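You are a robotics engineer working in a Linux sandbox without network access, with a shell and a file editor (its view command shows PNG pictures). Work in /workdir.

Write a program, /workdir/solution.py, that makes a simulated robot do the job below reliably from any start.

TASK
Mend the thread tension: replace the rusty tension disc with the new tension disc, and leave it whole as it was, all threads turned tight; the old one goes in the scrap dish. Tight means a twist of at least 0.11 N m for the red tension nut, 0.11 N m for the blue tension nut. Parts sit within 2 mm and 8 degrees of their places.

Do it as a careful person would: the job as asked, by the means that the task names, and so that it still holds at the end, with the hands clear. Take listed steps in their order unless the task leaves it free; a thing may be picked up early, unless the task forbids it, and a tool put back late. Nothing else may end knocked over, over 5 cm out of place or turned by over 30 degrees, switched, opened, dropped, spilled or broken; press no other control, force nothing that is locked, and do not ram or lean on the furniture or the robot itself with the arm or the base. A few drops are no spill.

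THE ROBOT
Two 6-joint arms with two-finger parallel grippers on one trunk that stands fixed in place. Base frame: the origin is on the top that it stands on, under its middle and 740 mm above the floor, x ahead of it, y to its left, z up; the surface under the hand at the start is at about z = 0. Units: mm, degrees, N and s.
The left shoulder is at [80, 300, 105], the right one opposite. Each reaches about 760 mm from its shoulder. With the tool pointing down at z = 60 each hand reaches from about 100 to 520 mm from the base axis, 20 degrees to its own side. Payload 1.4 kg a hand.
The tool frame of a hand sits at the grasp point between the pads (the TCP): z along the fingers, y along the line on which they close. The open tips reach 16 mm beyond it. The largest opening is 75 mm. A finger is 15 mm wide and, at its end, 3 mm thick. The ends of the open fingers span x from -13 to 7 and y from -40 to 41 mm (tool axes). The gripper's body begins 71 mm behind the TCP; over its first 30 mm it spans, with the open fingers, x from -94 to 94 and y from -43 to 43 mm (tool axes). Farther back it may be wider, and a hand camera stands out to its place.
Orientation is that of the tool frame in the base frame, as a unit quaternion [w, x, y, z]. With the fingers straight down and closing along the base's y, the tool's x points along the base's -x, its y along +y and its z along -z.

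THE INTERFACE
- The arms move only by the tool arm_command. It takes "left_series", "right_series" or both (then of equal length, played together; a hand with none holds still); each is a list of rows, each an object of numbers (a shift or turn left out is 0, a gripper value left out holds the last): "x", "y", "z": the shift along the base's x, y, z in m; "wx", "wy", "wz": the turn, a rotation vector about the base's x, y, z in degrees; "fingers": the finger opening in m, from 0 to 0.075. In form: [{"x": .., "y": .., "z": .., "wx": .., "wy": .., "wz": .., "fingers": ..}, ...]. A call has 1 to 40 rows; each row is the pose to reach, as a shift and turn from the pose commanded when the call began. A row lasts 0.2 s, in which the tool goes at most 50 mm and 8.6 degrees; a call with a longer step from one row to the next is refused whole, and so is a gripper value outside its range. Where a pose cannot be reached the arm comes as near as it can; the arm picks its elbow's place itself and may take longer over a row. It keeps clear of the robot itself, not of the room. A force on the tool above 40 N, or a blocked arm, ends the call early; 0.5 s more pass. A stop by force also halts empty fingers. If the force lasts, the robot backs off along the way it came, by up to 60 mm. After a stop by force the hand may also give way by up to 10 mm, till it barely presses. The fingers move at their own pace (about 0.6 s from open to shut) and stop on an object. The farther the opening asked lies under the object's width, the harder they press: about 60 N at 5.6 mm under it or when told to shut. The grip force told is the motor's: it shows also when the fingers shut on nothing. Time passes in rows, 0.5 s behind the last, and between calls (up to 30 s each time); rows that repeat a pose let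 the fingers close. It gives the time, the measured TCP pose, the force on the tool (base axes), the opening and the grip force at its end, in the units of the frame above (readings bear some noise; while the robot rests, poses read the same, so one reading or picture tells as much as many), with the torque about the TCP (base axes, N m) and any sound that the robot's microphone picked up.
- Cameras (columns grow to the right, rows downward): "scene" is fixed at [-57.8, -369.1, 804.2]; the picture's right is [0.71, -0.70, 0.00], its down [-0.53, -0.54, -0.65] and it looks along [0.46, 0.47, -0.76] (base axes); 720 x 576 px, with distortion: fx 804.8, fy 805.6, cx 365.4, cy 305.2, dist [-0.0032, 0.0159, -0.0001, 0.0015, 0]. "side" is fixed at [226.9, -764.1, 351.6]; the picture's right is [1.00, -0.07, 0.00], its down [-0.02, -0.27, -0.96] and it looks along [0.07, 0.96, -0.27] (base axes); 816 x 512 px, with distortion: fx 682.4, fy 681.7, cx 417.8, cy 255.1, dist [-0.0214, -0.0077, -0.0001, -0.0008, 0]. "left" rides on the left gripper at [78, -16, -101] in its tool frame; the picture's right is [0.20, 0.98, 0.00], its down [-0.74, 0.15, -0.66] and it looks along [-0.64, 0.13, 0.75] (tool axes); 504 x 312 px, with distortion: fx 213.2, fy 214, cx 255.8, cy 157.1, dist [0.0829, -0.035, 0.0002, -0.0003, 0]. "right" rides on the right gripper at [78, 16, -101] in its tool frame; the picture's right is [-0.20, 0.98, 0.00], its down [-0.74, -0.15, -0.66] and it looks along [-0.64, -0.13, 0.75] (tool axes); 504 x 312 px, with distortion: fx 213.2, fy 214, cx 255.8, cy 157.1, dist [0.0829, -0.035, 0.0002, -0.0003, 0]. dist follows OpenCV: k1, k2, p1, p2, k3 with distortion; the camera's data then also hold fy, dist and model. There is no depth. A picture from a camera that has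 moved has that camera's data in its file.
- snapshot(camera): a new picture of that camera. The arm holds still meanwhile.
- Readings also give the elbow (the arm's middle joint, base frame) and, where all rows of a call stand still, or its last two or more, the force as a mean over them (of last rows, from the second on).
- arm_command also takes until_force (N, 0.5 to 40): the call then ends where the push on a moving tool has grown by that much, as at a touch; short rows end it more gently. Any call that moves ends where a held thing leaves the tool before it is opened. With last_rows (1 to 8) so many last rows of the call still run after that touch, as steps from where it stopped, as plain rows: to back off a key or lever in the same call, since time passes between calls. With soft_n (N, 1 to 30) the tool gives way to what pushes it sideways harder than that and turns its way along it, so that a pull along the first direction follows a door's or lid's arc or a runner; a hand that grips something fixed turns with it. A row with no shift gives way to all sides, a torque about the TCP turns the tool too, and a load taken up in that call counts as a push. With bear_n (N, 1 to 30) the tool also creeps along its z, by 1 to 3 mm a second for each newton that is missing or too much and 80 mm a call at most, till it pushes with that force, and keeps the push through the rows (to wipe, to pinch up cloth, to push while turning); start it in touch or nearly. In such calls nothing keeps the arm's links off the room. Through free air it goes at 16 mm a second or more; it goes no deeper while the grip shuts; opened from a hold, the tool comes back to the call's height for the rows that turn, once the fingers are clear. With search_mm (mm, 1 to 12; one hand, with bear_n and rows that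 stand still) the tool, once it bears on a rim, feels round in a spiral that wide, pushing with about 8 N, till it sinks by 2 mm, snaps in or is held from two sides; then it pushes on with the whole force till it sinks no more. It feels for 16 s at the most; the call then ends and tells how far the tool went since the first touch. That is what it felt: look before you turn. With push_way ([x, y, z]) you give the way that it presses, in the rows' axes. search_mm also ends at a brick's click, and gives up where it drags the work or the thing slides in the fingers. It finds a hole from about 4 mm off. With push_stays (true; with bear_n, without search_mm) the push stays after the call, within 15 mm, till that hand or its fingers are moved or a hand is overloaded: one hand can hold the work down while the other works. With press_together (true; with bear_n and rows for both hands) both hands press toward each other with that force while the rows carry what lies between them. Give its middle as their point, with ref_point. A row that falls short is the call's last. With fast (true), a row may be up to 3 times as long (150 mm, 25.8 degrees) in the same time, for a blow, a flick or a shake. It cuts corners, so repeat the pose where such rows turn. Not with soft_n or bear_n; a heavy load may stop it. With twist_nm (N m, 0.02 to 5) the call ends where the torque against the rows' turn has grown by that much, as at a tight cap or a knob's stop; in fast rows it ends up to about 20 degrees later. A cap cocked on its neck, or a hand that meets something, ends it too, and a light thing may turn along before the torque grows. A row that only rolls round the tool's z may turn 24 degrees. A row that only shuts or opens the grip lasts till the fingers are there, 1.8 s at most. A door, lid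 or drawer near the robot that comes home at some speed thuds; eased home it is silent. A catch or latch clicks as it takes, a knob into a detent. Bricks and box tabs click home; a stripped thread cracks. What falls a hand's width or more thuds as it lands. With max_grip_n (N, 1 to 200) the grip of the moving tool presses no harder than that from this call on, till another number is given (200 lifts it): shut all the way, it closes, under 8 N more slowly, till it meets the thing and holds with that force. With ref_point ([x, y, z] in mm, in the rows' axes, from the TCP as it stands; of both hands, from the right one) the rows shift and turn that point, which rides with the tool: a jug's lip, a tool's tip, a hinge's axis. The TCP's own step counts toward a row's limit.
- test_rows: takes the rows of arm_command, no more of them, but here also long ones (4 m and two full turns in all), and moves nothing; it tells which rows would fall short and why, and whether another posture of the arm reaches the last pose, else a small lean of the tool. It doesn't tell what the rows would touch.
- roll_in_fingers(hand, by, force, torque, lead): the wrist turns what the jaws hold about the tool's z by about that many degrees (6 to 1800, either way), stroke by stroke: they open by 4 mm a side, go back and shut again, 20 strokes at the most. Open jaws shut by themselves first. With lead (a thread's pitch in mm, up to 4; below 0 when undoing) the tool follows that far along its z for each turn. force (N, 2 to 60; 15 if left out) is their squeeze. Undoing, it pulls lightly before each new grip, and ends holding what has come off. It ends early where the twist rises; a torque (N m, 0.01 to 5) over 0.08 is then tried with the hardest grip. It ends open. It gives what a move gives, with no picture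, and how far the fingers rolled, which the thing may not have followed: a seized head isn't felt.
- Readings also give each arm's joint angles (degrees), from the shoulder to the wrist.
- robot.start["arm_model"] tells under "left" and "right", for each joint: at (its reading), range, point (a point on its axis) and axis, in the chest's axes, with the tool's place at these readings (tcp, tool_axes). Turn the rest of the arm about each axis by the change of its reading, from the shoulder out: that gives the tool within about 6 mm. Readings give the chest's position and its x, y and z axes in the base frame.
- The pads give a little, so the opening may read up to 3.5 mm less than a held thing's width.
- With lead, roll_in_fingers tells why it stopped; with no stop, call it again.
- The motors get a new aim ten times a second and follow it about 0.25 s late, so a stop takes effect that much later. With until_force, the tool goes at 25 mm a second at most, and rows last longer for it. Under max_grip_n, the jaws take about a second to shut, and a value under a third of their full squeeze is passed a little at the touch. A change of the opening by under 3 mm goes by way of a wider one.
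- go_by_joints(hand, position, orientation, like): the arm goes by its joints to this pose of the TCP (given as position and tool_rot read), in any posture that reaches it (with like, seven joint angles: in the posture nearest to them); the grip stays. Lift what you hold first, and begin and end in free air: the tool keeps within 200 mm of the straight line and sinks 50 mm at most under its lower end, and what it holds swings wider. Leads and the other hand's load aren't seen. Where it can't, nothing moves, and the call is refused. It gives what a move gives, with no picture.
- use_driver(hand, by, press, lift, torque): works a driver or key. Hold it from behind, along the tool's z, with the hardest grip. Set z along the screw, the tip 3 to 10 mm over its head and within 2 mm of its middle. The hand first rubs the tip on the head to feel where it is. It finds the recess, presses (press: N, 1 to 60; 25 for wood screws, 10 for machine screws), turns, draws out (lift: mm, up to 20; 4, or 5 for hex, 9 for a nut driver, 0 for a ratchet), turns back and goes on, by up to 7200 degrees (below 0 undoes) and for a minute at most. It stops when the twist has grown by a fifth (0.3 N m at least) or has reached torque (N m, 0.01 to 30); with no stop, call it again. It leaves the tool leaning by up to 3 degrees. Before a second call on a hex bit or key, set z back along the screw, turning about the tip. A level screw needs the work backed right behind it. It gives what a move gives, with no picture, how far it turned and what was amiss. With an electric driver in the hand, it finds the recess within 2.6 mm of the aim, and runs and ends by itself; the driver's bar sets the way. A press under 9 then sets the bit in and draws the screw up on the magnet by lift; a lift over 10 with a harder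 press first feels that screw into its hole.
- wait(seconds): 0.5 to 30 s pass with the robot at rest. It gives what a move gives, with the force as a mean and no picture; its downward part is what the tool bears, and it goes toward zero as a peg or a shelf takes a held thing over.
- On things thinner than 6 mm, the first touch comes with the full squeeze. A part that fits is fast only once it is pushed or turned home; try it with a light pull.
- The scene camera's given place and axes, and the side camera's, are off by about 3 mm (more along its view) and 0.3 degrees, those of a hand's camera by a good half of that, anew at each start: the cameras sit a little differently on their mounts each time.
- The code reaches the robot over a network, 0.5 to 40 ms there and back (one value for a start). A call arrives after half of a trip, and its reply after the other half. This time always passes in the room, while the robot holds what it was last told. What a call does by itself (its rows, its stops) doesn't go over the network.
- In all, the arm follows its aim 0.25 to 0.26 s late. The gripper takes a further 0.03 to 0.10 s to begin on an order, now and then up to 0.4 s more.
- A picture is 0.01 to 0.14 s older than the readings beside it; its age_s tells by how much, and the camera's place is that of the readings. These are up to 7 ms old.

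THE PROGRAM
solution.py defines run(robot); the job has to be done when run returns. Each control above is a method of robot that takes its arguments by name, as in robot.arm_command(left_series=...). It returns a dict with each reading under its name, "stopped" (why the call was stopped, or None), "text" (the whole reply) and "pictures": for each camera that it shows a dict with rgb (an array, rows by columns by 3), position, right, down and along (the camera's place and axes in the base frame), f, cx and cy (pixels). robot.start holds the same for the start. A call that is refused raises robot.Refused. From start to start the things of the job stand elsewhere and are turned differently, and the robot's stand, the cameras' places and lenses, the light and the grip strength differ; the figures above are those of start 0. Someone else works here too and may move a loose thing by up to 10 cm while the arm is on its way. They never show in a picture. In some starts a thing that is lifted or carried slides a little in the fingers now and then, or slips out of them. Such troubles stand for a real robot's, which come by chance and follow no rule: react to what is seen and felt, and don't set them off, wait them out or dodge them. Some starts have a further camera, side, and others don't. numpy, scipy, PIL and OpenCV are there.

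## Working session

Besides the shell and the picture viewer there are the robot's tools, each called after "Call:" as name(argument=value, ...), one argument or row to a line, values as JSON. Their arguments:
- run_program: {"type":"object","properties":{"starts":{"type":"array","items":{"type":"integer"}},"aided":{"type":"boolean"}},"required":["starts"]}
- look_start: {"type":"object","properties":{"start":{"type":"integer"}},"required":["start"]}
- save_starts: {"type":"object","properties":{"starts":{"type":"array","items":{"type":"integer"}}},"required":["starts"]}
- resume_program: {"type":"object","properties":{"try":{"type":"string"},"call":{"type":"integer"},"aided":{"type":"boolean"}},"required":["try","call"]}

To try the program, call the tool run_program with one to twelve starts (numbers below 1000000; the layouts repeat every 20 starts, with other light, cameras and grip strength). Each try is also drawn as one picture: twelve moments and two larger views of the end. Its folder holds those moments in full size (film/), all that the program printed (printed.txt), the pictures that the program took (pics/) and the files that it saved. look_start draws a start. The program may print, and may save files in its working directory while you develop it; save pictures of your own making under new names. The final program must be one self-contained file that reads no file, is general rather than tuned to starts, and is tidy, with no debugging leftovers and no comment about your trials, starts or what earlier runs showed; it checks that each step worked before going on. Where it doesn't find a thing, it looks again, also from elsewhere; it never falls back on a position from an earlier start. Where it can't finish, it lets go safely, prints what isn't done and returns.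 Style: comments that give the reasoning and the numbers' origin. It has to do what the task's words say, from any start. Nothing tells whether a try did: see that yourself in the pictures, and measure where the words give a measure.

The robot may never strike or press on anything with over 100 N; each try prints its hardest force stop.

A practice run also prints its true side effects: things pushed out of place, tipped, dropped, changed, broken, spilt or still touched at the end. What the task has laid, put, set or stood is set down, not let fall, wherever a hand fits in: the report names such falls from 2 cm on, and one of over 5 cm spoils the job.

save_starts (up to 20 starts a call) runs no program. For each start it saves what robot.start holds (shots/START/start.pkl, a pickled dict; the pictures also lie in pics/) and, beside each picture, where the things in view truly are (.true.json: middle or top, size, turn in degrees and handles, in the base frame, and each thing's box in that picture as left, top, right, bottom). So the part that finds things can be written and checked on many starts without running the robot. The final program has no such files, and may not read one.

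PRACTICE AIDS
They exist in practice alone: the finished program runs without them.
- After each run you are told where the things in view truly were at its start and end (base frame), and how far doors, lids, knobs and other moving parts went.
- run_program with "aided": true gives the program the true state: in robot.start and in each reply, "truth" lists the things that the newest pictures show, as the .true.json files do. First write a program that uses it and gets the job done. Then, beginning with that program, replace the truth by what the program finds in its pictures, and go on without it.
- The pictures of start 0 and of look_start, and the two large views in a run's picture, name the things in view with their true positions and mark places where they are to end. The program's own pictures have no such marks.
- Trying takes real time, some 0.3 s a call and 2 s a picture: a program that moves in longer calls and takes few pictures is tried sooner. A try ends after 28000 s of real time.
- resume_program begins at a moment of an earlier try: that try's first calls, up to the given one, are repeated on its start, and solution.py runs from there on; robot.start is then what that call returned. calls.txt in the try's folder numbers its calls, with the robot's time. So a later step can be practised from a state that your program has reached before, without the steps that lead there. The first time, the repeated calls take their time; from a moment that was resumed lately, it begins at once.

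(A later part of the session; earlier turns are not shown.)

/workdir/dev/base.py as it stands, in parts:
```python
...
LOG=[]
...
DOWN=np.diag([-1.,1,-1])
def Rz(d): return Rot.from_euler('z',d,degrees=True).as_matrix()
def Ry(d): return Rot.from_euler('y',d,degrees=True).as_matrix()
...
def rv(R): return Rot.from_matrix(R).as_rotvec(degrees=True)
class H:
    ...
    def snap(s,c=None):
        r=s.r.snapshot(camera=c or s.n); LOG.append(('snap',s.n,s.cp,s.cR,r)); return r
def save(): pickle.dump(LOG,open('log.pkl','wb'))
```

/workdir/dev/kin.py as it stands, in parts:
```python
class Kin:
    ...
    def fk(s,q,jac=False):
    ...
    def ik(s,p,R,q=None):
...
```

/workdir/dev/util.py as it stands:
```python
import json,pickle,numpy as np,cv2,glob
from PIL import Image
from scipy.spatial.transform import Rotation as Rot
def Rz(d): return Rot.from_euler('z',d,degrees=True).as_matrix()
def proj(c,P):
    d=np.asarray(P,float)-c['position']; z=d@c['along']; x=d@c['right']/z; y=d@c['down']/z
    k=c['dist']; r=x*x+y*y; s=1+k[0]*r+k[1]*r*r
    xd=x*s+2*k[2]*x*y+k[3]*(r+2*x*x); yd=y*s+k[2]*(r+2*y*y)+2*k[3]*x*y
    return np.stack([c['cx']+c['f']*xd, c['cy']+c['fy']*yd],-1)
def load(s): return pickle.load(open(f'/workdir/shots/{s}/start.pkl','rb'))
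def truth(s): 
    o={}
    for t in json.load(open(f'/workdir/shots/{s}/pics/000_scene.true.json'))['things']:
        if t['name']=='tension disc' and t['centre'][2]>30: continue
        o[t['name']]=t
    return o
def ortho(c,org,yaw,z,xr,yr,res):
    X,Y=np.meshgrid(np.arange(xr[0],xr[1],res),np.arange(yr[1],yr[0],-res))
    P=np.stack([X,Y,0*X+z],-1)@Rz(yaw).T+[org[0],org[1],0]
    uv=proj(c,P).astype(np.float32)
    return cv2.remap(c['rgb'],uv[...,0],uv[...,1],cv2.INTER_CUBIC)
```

View /tmp/a.png

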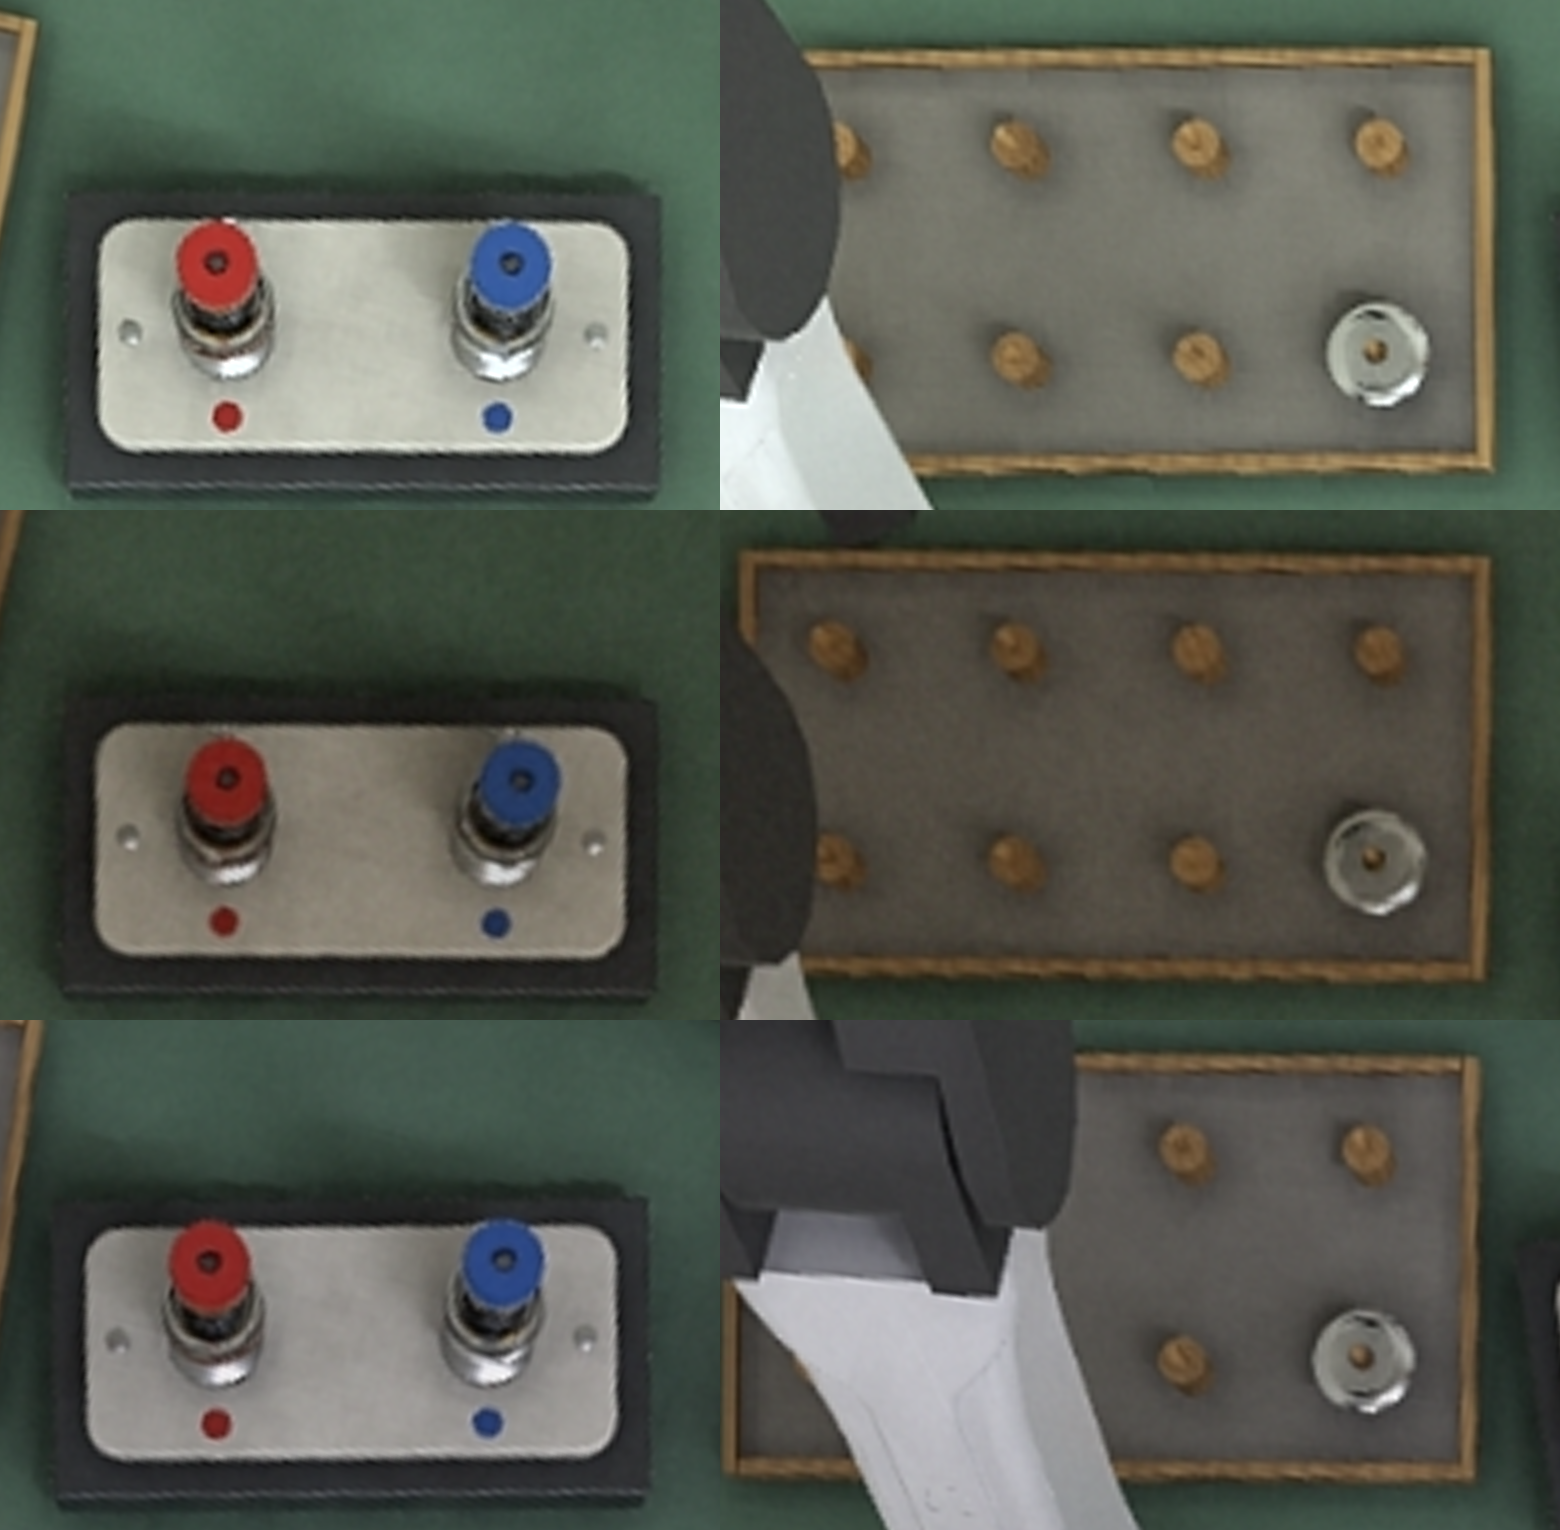

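```bash
cd /workdir; cat > dev/arm0.py <<'E'
class A(H):
    def __init__(s,robot,n):
        H.__init__(s,robot,n); s.K=Kin(robot.start,n); s.q=s.K.at.copy()
    def qm(s): return np.array(s.last[s.n+'_joint angles'])[s.K.k]
    def play(s,poses,f=None,quiet=False,**kw):
        for i in range(0,len(poses),40):
            rows=[]
            for p,R in poses[i:i+40]:
                row=dict(zip('x y z wx wy wz'.split(),[float(v) for v in list((p-s.cp)/1000)+list(rv(R@s.cR.T))]))
                if f is not None: row['fingers']=f/1000
                rows.append(row)
            s.last=s.r.arm_command(**{s.n+'_series':rows},**kw)
            s.cp,s.cR=p,R
            s.q=s.K.ik(p,R,s.q)[0]
            LOG.append(('go',s.n,p,R,s.last,s.q))
            for k in s.last:
                if 'reach' in k: print('!!',k,s.last[k])
        if not quiet: print(f"{s.n} t={s.last['clock']} cmd",p.round(1),'err',(s.p()-p).round(1),rv(s.R()@R.T).round(2),'dq',(s.qm()-s.q).round(1),'F',s.last[s.n+'_wrist_force'],'open',s.last[s.n+'_opening'],s.last[s.n+'_finger_force'],s.last['stopped'])
        return s.last
    def goq(s,q,hold=1,step=3.0,**kw):
        q=np.array(q,float); n=max(1,int(np.ceil(np.abs((q-s.q)*[1,1,1,.8,.8,.6]).max()/step)))
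        return s.play([s.K.fk(s.q+(q-s.q)*i/n) for i in list(range(1,n+1))+[n]*hold],**kw)
    def to(s,p,R,**kw):
        q,m=s.K.ik(np.array(p,float),R,s.q)
        if m<1: print('unreachable',p,q.round(0),m); return None
        return s.goq(q,**kw)
def tool(yaw,lean=0): return Rz(yaw)@Ry(-lean)@DOWN
E
cat > dev/e2.py <<'E'
def run(robot):
    L=A(robot,'left'); Rr=A(robot,'right')
    red=np.array([249,82,0.]); disc=np.array([231,201,0.])
    L.to([330,296,160],tool(0)); L.snap()
    for p,yaw,lean in [([300,300,160],0,0),([290,280,100],0,0),([290,240,70],-30,0),([231,201,75],-30,0),([231,201,60],-30,0),([240,260,70],30,0),([300,205,60],0,0),([300,205,60],-60,0),([260,260,90],10,20),([260,260,90],-40,30),
       ([270,150,160],-30,0),([249,82,160],-50,0),([249,82,140],-50,0),([249,82,140],-20,0),([249,82,140],16,0),([270,50,140],16,0),([290,50,150],-20,0),([249,82,140],-80,0),([249,82,140],-110,0),([249,82,145],-50,20),([249,82,145],-20,30),([249,82,140],-50,0)]:
        if L.to(p,tool(yaw,lean)): L.snap()
    q0=L.q.copy()
    LOG.append(('mark','stair'))
    for j in range(6):
        for d in [.5,1,1.5,2,2.5,2.25,2,1.5,1,.5,0,-.5,-1,-.75,-.5,0]:
            q=q0.copy(); q[j]+=d*(1 if j!=1 else -1); L.goq(q,quiet=True)
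            print(j,d,(L.qm()-q0).round(1),L.last['left_wrist_force'])
            if d in (2.5,.5,-1): L.snap()
    save()
E
cat dev/base.py dev/kin.py dev/arm0.py dev/e2.py > solution.py
```

```text
(no output)
```

Call:
run_program(
  starts=[13],
  aided=true,
)

```text
start 13: the program ran to its end; ended at 139 s after 166 calls; force stops 0; side effects: none; picture: runs/003_start13/film.png
truly, at the start (base frame, mm): tension block middle [262.0, 38.0, 52.0], turned -74.0 degrees; felt pad middle [249.0, 82.0, 54.0], turned -74.0 degrees; tension disc middle [231.0, 201.0, 22.0], turned -85.0 degrees; tension disc middle [249.0, 82.0, 61.0], turned -74.0 degrees; felt pad middle [249.0, 82.0, 65.0], turned -74.0 degrees; spring cup middle [249.0, 82.0, 70.0], turned -74.0 degrees; cone spring middle [249.0, 82.0, 79.0], turned -74.0 degrees; stop washer middle [249.0, 82.0, 90.0], turned -74.0 degrees; felt pad middle [274.0, -5.0, 54.0], turned -74.0 degrees; tension disc middle [274.0, -5.0, 58.0], turned -74.0 degrees; tension disc middle [274.0, -5.0, 61.0], turned -74.0 degrees; felt pad middle [274.0, -5.0, 65.0], turned -74.0 degrees; spring cup middle [274.0, -5.0, 71.0], turned -74.0 degrees; cone spring middle [274.0, -5.0, 79.0], turned -74.0 degrees; stop washer middle [274.0, -5.0, 90.0], turned -74.0 degrees; red tension nut middle [249.0, 82.0, 100.0], turned -74.0 degrees
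truly, at the end (base frame, mm): tension block middle [262.0, 38.0, 52.0], turned -74.0 degrees; felt pad middle [249.0, 82.0, 54.0], turned -74.0 degrees; tension disc middle [231.0, 201.0, 22.0], turned -85.0 degrees; tension disc middle [249.0, 82.0, 61.0], turned -74.0 degrees; felt pad middle [249.0, 82.0, 65.0], turned -74.0 degrees; spring cup middle [249.0, 82.0, 70.0], turned -74.0 degrees; cone spring middle [249.0, 82.0, 79.0], turned -74.0 degrees; stop washer middle [249.0, 82.0, 90.0], turned -74.0 degrees; felt pad middle [274.0, -5.0, 54.0], turned -74.0 degrees; tension disc middle [274.0, -5.0, 58.0], turned -74.0 degrees; tension disc middle [274.0, -5.0, 61.0], turned -74.0 degrees; felt pad middle [274.0, -5.0, 65.0], turned -74.0 degrees; spring cup middle [274.0, -5.0, 71.0], turned -74.0 degrees; cone spring middle [274.0, -5.0, 79.0], turned -74.0 degrees; stop washer middle [274.0, -5.0, 90.0], turned -74.0 degrees; red tension nut middle [249.0, 82.0, 100.0], turned -74.0 degrees
1.   0.1 -0.1] [-0.7, -1.0, -0.1]
3 2 [-0.1  0.2  0.1  1.4  0.1 -0.1] [3.1, -3.6, 2.0]
3 2.5 [-0.1  0.2  0.1  1.9  0.1 -0.1] [1.5, -1.0, 0.1]
3 2.25 [-0.1  0.3  0.1  2.1  0.1 -0.1] [-0.1, 0.5, -0.3]
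3 2 [-0.   0.2  0.1  2.   0.2 -0.1] [1.5, -1.0, -0.1]
3 1.5 [-0.1  0.3  0.1  1.9 -0.  -0.1] [0.0, 0.7, -0.2]
3 1 [-0.1  0.3  0.1  1.2 -0.  -0.1] [0.5, 0.3, -0.7]
3 0.5 [-0.1  0.2  0.1  0.8 -0.  -0.1] [-0.1, 0.1, -0.6]
3 0 [-0.2  0.3  0.1  0.4 -0.1 -0.1] [0.1, 0.6, 0.6]
3 -0.5 [-0.1  0.3  0.1  0.  -0.1 -0.1] [-1.1, 0.9, 0.0]
3 -1 [-0.1  0.3  0.1 -0.5 -0.1 -0. ] [-0.6, 0.7, -0.2]
3 -0.75 [-0.1  0.2  0.1 -0.6 -0.  -0. ] [0.1, -0.9, -0.3]
3 -0.5 [-0.   0.2  0.1 -0.6 -0.  -0. ] [2.7, -1.1, 0.6]
3 0 [-0.   0.2  0.1 -0.4 -0.  -0. ] [1.7, 0.0, 0.6]
4 0.5 [-0.1  0.2  0.1 -0.2  0.2 -0. ] [-0.5, 0.0, -0.4]
4 1 [-0.1  0.2  0.1 -0.3  0.5 -0.1] [2.5, -1.2, -0.1]
4 1.5 [-0.   0.2  0.1 -0.3  1.2 -0. ] [1.2, -0.7, 0.0]
4 2 [-0.1  0.2  0.1 -0.3  1.5 -0.1] [0.9, -0.4, 1.6]
4 2.5 [-0.   0.2  0.1 -0.3  2.2 -0. ] [0.9, -0.5, -1.2]
4 2.25 [-0.   0.2  0.1 -0.3  2.2 -0. ] [-0.5, 0.4, -0.4]
4 2 [-0.   0.2  0.1 -0.3  2.2 -0. ] [0.2, 0.5, 0.3]
4 1.5 [-0.   0.2  0.1 -0.3  1.9 -0. ] [0.1, -0.9, -0.6]
4 1 [-0.   0.2  0.1 -0.2  1.4 -0. ] [0.6, -0.8, 0.3]
4 0.5 [-0.   0.2  0.1 -0.2  1.1 -0. ] [0.4, -0.4, 0.2]
4 0 [-0.1  0.2  0.1 -0.2  0.2 -0.1] [1.4, -0.8, 0.0]
4 -0.5 [-0.   0.2  0.1 -0.2 -0.1 -0. ] [0.4, -0.7, -0.2]
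4 -1 [-0.1  0.2  0.1 -0.2 -0.7 -0.1] [0.9, -1.4, 0.9]
4 -0.75 [-0.   0.2  0.1 -0.1 -0.6 -0. ] [-1.1, 0.9, -0.5]
4 -0.5 [-0.1  0.2 -0.  -0.1 -0.6 -0. ] [-0.4, 0.6, -0.7]
4 0 [-0.   0.2  0.1 -0.2 -0.2 -0. ] [1.0, -0.6, 0.1]
5 0.5 [-0.1  0.2 -0.   0.  -0.2  0.1] [-1.7, 0.9, -1.2]
5 1 [-0.   0.2  0.1  0.  -0.2  0.3] [1.8, 0.0, 1.0]
5 1.5 [-0.   0.2  0.1 -0.1 -0.2  1. ] [1.5, -1.0, 0.6]
5 2 [-0.1  0.2  0.1 -0.1 -0.2  1.5] [0.2, -1.1, 1.9]
5 2.5 [-0.   0.2  0.1 -0.1 -0.2  2.2] [1.0, -0.3, -0.1]
5 2.25 [-0.   0.2  0.1 -0.1 -0.2  2.1] [0.5, -1.2, 0.9]
5 2 [-0.   0.2  0.1 -0.1 -0.2  2.1] [1.0, -1.4, 0.3]
5 1.5 [-0.   0.2  0.1 -0.1 -0.2  1.9] [1.3, -0.6, 0.6]
5 1 [-0.   0.2  0.1 -0.1 -0.2  1.3] [0.2, -0.8, -0.1]
5 0.5 [-0.   0.2  0.1 -0.1 -0.2  0.8] [1.0, -0.9, 1.3]
5 0 [-0.1  0.2  0.1 -0.1 -0.2  0.2] [0.1, -2.0, 0.3]
5 -0.5 [-0.1  0.2  0.1 -0.1 -0.2 -0.4] [0.4, -0.2, -0.1]
5 -1 [-0.1  0.2  0.1 -0.1 -0.2 -0.3] [1.5, -0.4, -0.3]
5 -0.75 [-0.1  0.2  0.1 -0.1 -0.2 -0.3] [0.4, -0.2, 1.1]
5 -0.5 [-0.1  0.2  0.1 -0.1 -0.2 -0.3] [1.0, 0.4, 0.7]
5 0 [-0.   0.1  0.1 -0.1 -0.2 -0.3] [1.2, -2.1, 0.3]
```

```bash
cd /workdir; head -75 runs/003_start13/printed.txt | cut -c1-200; python3 -c "
from PIL import Image
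import glob
fs=sorted(glob.glob('runs/003_start13/pics/*left.png'))[1:]
W=Image.new('RGB',(4*504,6*312))
for j,f in enumerate(fs[:24]): W.paste(Image.open(f),((j%4)*504,(j//4)*312))
W.resize((1680,1560),Image.LANCZOS).save('/tmp/a.png')
"
```

```text
left t=1.8 cmd [330. 296. 160.] err [ 4.   0.4 -1.4] [-0.11 -0.34 -0.23] dq [-0.1  0.5 -0.2 -0.6 -0.1 -0.2] F [1.9, 0.5, 0.9] open 75.0 0.1 None
left t=3.1 cmd [300. 300. 160.] err [ 2.3 -1.5 -0.9] [-0.11  0.    0.  ] dq [ 0.2  0.4 -0.3 -0.2 -0.1  0.2] F [1.7, -0.1, 1.5] open 75.0 0.1 None
left t=5.0 cmd [290. 280. 100.] err [ 0.4  0.6 -0.2] [-0.11  0.23 -0.23] dq [-0.2  0.3 -0.2  0.2 -0.1 -0.4] F [2.5, 0.5, 0.8] open 75.0 0.0 None
left t=6.8 cmd [290. 240.  70.] err [0.7 0.1 3.2] [-0.4  -0.6   0.45] dq [-0.2 -0.6 -0.3  0.1 -0.1  0.3] F [-0.7, 0.7, 1.2] open 75.0 0.0 None
left t=8.6 cmd [231. 201.  75.] err [ 3.1 -1.8 -0.5] [-0.31 -0.27 -0.27] dq [-0.2  0.5 -0.4 -0.5 -0.3 -0.5] F [2.8, 0.0, 1.0] open 75.0 0.0 None
left t=9.5 cmd [231. 201.  60.] err [ 0.8 -0.6  2.2] [-0.31 -0.27 -0.27] dq [-0.2 -0.2 -0.3  0.1 -0.3 -0.5] F [0.9, -0.4, 1.4] open 75.0 0.1 None
left t=12.0 cmd [240. 260.  70.] err [ 2.8 -0.8  0.3] [ 0.17 -0.19 -0.45] dq [ 0.4  0.4 -0.5 -0.3  0.2 -0.1] F [2.2, -0.2, 0.5] open 75.0 0.1 None
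left t=14.2 cmd [300. 205.  60.] err [-3.8  2.   0.6] [0.11 0.23 0.69] dq [-0.3 -0.6  0.7  0.3 -0.   0.4] F [-2.1, 1.0, -0.6] open 75.0 0.0 None
left t=17.1 cmd [300. 205.  60.] err [ 1.  -0.1 -0.1] [-0.1   0.06  0.77] dq [-0.2  0.4 -0.4  0.1 -0.   0.6] F [1.8, 0.0, 0.3] open 75.0 0.1 None
left t=20.1 cmd [260. 260.  90.] err [ 0.6 -2.2  0.9] [-0.26  0.22 -0.72] dq [ 0.4  0.3 -0.4  0.2 -0.4 -0.4] F [0.9, -0.2, 1.7] open 75.0 0.1 None
left t=23.0 cmd [260. 260.  90.] err [-0.4 -0.4  0.3] [0.36 0.29 0.23] dq [ 0.6  0.1 -0.2  0.2  0.7  0.6] F [1.2, -0.2, 0.9] open 75.0 0.1 None
left t=27.0 cmd [270. 150. 160.] err [-1.6  1.4 -0.6] [-0.53 -0.21 -0.38] dq [-0.1 -0.9  1.1 -0.6 -0.2 -0.4] F [-1.3, 2.9, -2.0] open 75.0 0.1 None
left t=28.8 cmd [249.  82. 160.] err [-0.4  2.5  0.2] [-0.3  -0.11  0.97] dq [-0.4 -0.8  0.8 -0.4 -0.1  0.5] F [-1.5, 2.0, -1.3] open 75.0 0.0 None
left t=29.9 cmd [249.  82. 140.] err [0.5 0.4 1.8] [-0.26 -0.01  0.82] dq [-0.3 -0.  -0.3  0.2 -0.1  0.5] F [1.2, -0.5, 1.3] open 75.0 0.0 None
left t=31.9 cmd [249.  82. 140.] err [-0.3 -1.9 -2.3] [ 0.17  0.32 -0.62] dq [ 0.2  0.7 -0.2 -0.1 -0.1 -0.4] F [2.0, -2.6, 0.5] open 75.0 0.0 None
left t=34.0 cmd [249.  82. 140.] err [-0.7 -0.7 -1.4] [ 0.16  0.49 -0.71] dq [ 0.1  0.5 -0.1  0.2 -0.1 -0.6] F [2.4, -2.0, 1.7] open 75.0 0.0 None
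left t=35.6 cmd [270.  50. 140.] err [-0.9  2.2 -0.1] [-0.32 -0.16 -0.26] dq [-0.2 -0.9  1.1 -0.6 -0.1 -0.4] F [-2.0, 2.6, -2.1] open 75.0 0.0 None
left t=37.7 cmd [290.  50. 150.] err [0.  1.9 0.9] [-0.29 -0.3   0.89] dq [-0.3 -0.8  0.9 -0.5 -0.   0.6] F [-2.4, 3.1, -2.5] open 75.0 0.1 None
left t=40.7 cmd [249.  82. 140.] err [ 1.7 -0.5 -1.4] [0.44 0.53 0.71] dq [-0.4  0.8 -0.6  0.3 -0.1  0.3] F [2.1, -2.0, 2.1] open 75.0 0.0 None
left t=42.6 cmd [249.  82. 140.] err [-0.1 -0.7 -1.5] [0.31 0.36 0.62] dq [ 0.   0.6 -0.4  0.2 -0.   0.6] F [2.8, -1.7, 1.0] open 75.0 0.1 None
left t=45.5 cmd [249.  82. 145.] err [-1.2 -1.1 -0.9] [ 0.29  0.5  -0.72] dq [ 0.2  0.4 -0.3  0.3 -0.4 -0.5] F [1.4, -1.4, 1.3] open 75.0 0.1 None
left t=47.7 cmd [249.  82. 145.] err [ 0.  -0.  -0.3] [ 0.33  0.37 -0.57] dq [-0.2  0.4 -0.4  0.3 -0.4 -0.6] F [2.7, -2.1, 1.7] open 75.0 0.0 None
left t=50.2 cmd [249.  82. 140.] err [-1.3  0.4  0.6] [-0.1  -0.21 -0.05] dq [ 0.2 -0.5  0.5 -0.2  0.1  0.2] F [-4.6, 2.5, -2.5] open 75.0 0.0 None
0 0.5 [ 0.5 -0.5  0.5 -0.3  0.2  0.2] [-0.1, -0.1, 0.5]
0 1 [ 0.8 -0.5  0.5 -0.2  0.2  0.2] [0.3, 0.3, -0.4]
0 1.5 [ 1.4 -0.5  0.6 -0.3  0.2  0.2] [-0.4, 1.6, -0.1]
0 2 [ 1.9 -0.5  0.6 -0.2  0.2  0.2] [-0.6, 2.1, -1.7]
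0 2.5 [ 2.4 -0.6  0.6 -0.2  0.2  0.2] [-0.9, 1.8, -1.4]
0 2.25 [ 2.3 -0.6  0.6 -0.3  0.2  0.1] [-0.5, 0.3, -1.3]
0 2 [ 2.2 -0.5  0.6 -0.3  0.2  0.2] [-0.9, 1.0, -1.2]
0 1.5 [ 2.  -0.5  0.6 -0.3  0.2  0.2] [0.1, -0.1, -0.1]
0 1 [ 1.4 -0.5  0.5 -0.3  0.2  0.1] [-1.0, 0.4, 0.8]
0 0.5 [ 0.9 -0.4  0.5 -0.3  0.2  0.2] [-0.2, 0.2, -1.1]
0 0 [ 0.5 -0.4  0.5 -0.2  0.2  0.2] [-0.8, 0.3, 0.1]
0 -0.5 [-0.  -0.4  0.4 -0.2  0.2  0.2] [-0.1, 0.0, 0.1]
0 -1 [-0.6 -0.4  0.4 -0.2  0.2  0.2] [-1.0, 0.6, 0.3]
0 -0.75 [-0.5 -0.4  0.4 -0.2  0.2  0.2] [-0.6, 0.5, -0.2]
0 -0.5 [-0.4 -0.4  0.4 -0.2  0.2  0.2] [0.1, 0.9, -0.2]
0 0 [-0.2 -0.4  0.4 -0.3  0.2  0.2] [0.8, 1.0, -0.4]
1 0.5 [-0.2 -0.4  0.4 -0.3  0.1  0.1] [-0.3, -0.5, -0.5]
1 1 [-0.3 -0.4  0.4 -0.1  0.1  0.1] [-0.6, 1.0, -2.1]
1 1.5 [-0.2 -0.6  0.4 -0.1 -0.   0.1] [0.5, -0.5, -1.9]
1 2 [-0.2 -1.2  0.4 -0.1 -0.   0.1] [-0.2, 0.5, -1.2]
1 2.5 [-0.2 -1.9  0.4 -0.2 -0.  -0. ] [0.5, 0.3, -0.7]
1 2.25 [-0.2 -1.9  0.4 -0.2 -0.  -0. ] [1.5, 0.2, 0.2]
1 2 [-0.1 -1.9  0.4 -0.2  0.1  0.1] [0.6, 0.0, 0.2]
1 1.5 [-0.1 -1.8  0.4 -0.2  0.1  0.1] [-0.5, 1.1, -0.6]
1 1 [-0.1 -1.7  0.3 -0.2 -0.  -0. ] [-1.2, 0.5, 0.1]
1 0.5 [-0.1 -0.9  0.3 -0.1  0.1 -0. ] [-0.6, 1.6, -0.8]
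1 0 [-0.1 -0.7  0.3 -0.1  0.1 -0. ] [-1.9, 0.4, 0.3]
1 -0.5 [-0.2 -0.1  0.3 -0.2  0.1 -0. ] [-0.2, 1.0, -0.6]
1 -1 [-0.1  0.3  0.3 -0.2  0.1 -0. ] [-1.1, 0.7, -0.5]
1 -0.75 [-0.1  0.4  0.3 -0.1  0.1 -0.1] [-1.7, 1.5, -1.3]
1 -0.5 [-0.1  0.3  0.3 -0.2  0.1 -0.1] [0.8, 0.7, -0.7]
1 0 [-0.   0.3  0.3 -0.2  0.1 -0.1] [0.6, 0.3, 0.5]
2 0.5 [-0.1  0.3  0.4 -0.2  0.1 -0.1] [1.0, -1.5, 0.8]
2 1 [-0.1  0.3  0.5 -0.1  0.1 -0.1] [1.8, -0.5, 0.6]
2 1.5 [-0.1  0.3  1.2 -0.1  0.1 -0.1] [1.2, -1.2, 0.2]
2 2 [-0.1  0.3  1.8 -0.2  0.1 -0.1] [1.9, -1.9, 0.6]
2 2.5 [-0.1  0.3  2.2 -0.1  0.2 -0.1] [1.6, -2.0, 1.0]
2 2.25 [-0.   0.3  2.2  0.   0.2 -0.1] [-0.1, 0.0, 0.6]
2 2 [-0.1  0.3  2.2 -0.1  0.1 -0.1] [-0.5, 0.9, -0.8]
2 1.5 [-0.1  0.3  2.1 -0.2  0.1 -0.1] [1.0, -1.0, 0.2]
2 1 [-0.1  0.3  1.7 -0.1  0.1 -0.1] [-1.1, 0.8, -2.0]
2 0.5 [-0.1  0.3  1.  -0.1 -0.  -0.1] [-1.0, 1.1, -1.5]
2 0 [-0.1  0.3  0.8 -0.1 -0.  -0.1] [-1.1, 1.4, -1.9]
2 -0.5 [-0.   0.2  0.2 -0.2 -0.  -0.1] [-0.1, 0.5, -1.2]
2 -1 [-0.   0.3 -0.6 -0.1 -0.  -0.1] [0.0, 1.4, -0.7]
2 -0.75 [-0.1  0.3 -0.6 -0.1 -0.  -0.1] [0.3, -0.3, 0.5]
2 -0.5 [-0.1  0.3 -0.6 -0.1 -0.  -0.1] [0.2, -0.6, 0.2]
2 0 [-0.1  0.3 -0.5 -0.1 -0.  -0.1] [0.9, -1.8, 1.0]
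3 0.5 [-0.1  0.2 -0.3  0.4 -0.  -0.1] [1.0, -2.4, 1.6]
3 1 [-0.   0.2 -0.2  0.5 -0.  -0.1] [1.3, -2.1, 0.7]
3 1.5 [-0.1  0.3  0.1  1.   0.1 -0.1] [-0.7, -1.0, -0.1]
3 2 [-0.1  0.2  0.1  1.4  0.1 -0.1] [3.1, -3.6, 2.0]
```

View /tmp/a.png

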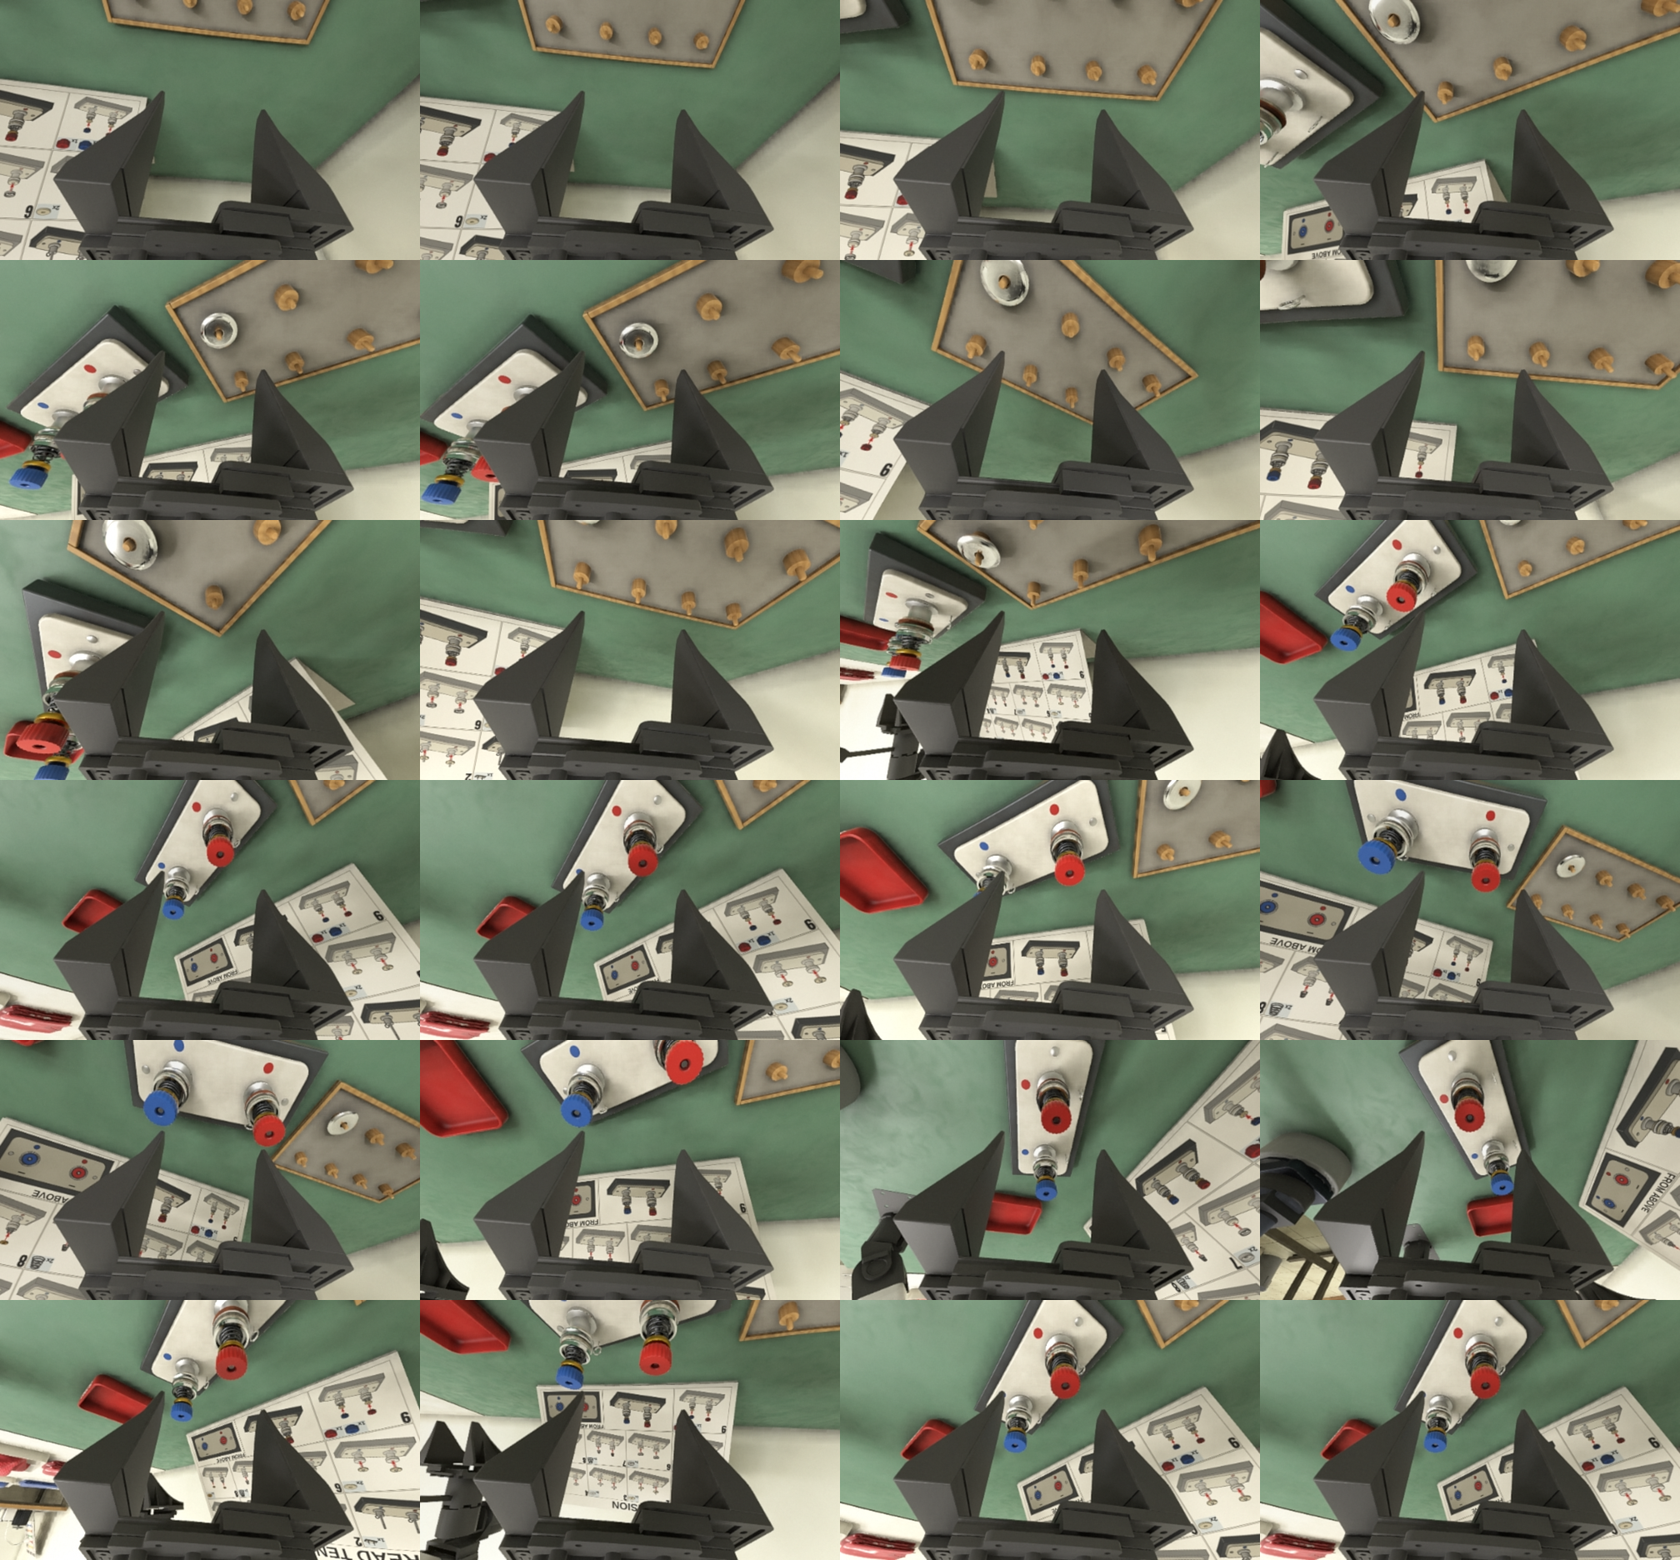

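```bash
cd /workdir; python3 -c "
from PIL import Image
import glob
fs=sorted(glob.glob('runs/003_start13/pics/*left.png'))[1:]
g=sorted(glob.glob('runs/002_start0/pics/*left.png'))
W=Image.new('RGB',(1600,1200))
def c(f,x,y,w,h,px,py,k): W.paste(Image.open(f).crop((x,y,x+w,y+h)).resize((w*k,h*k),Image.BICUBIC),(px,py))
c(fs[5],220,20,160,120,0,0,5)
c(fs[9],300,0,160,120,800,0,5)
c(g[3],0,40,160,160,0,600,4)
c(fs[14],180,20,160,120,800,600,5)
W.save('/tmp/a.png')
"
```

```text
(no output)
```

View /tmp/a.png

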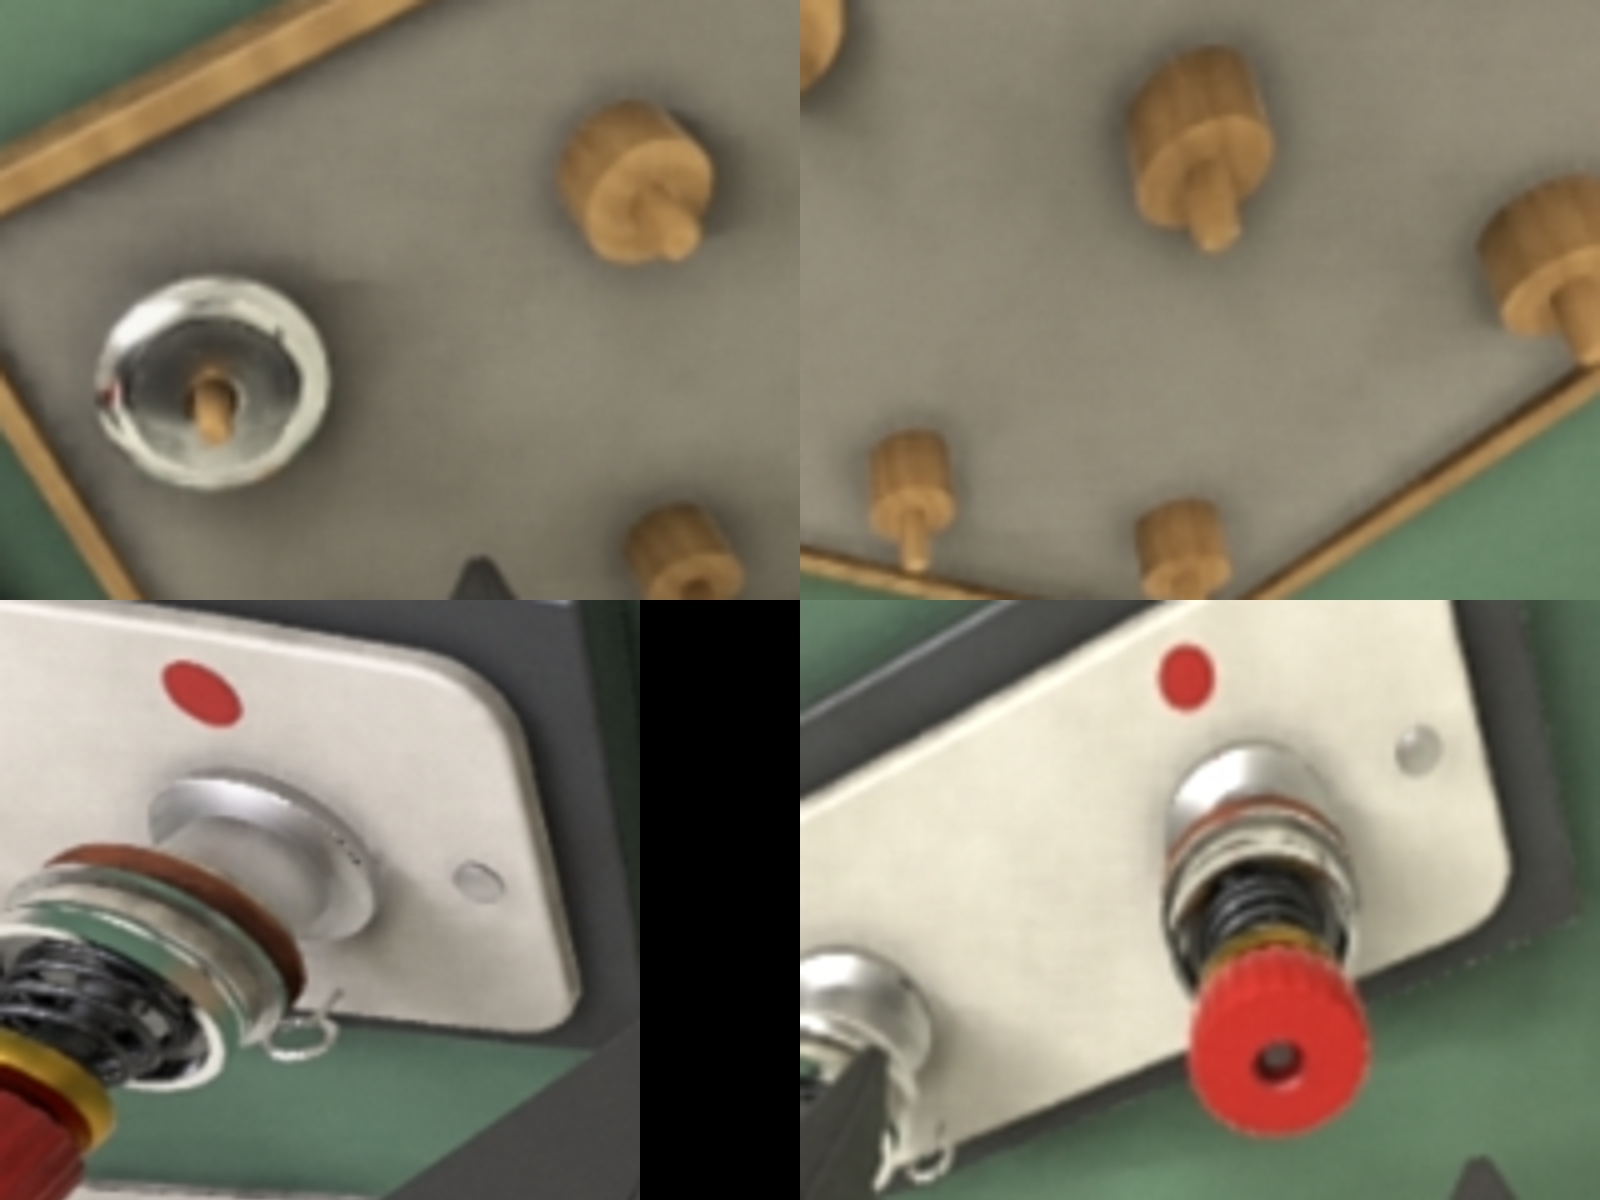

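```bash
cd /workdir; cat > /tmp/t.py <<'E'
import sys; sys.path.insert(0,'/workdir/dev')
from util import *
ims=np.array([load(s)['pictures']['left']['rgb'] for s in range(20)]).astype(float)
for s in range(20):
    im=ims[s]; print(s,'table',np.median(im[150:220,220:290].reshape(-1,3),0),'finger',np.median(im[220:250,110:140].reshape(-1,3),0), 'noise',(im-cv2.GaussianBlur(im,(0,0),2))[150:220,220:290].std().round(2))
W=np.vstack([np.hstack([cv2.resize(ims[i*5+j],(378,234),interpolation=cv2.INTER_AREA) for j in range(5)]) for i in range(4)]).astype(np.uint8)
Image.fromarray(W).save('/tmp/a.png')
E
python3 /tmp/t.py
```

```text
0 table [ 97. 122. 100.] finger [87. 84. 83.] noise 0.82
1 table [ 81. 104.  85.] finger [71. 70. 68.] noise 2.19
2 table [171. 165. 147.] finger [79. 76. 72.] noise 10.57
3 table [ 82. 105.  78.] finger [77.  76.5 68. ] noise 1.56
4 table [65. 81. 67.] finger [62. 60. 60.] noise 1.47
5 table [119.5 118.  112. ] finger [65. 65. 66.] noise 13.16
6 table [86. 99. 75.] finger [94. 85. 78.] noise 5.1
7 table [ 97. 130. 108.] finger [82. 84. 84.] noise 2.11
8 table [76. 99. 81.] finger [70. 71. 70.] noise 1.71
9 table [ 84. 110.  89.] finger [73.  73.5 72. ] noise 0.95
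10 table [143.  144.  136.5] finger [62. 62. 60.] noise 11.26
11 table [114. 144. 118.] finger [96. 94. 91.] noise 2.43
12 table [ 83. 104.  85.] finger [77. 74. 73.] noise 1.01
13 table [ 92. 116.  89.] finger [88. 86. 80.] noise 0.85
14 table [80. 96. 70.] finger [74. 69. 61.] noise 1.66
15 table [ 92. 119. 102.] finger [79. 77. 79.] noise 2.18
16 table [150. 139. 125.] finger [61. 57. 53.] noise 11.81
17 table [ 95. 121.  95.] finger [81. 79. 75.] noise 2.26
18 table [ 80. 106.  91.] finger [72. 75. 77.] noise 2.28
19 table [ 81. 105.  90.] finger [70.5 71.  72. ] noise 1.33
```

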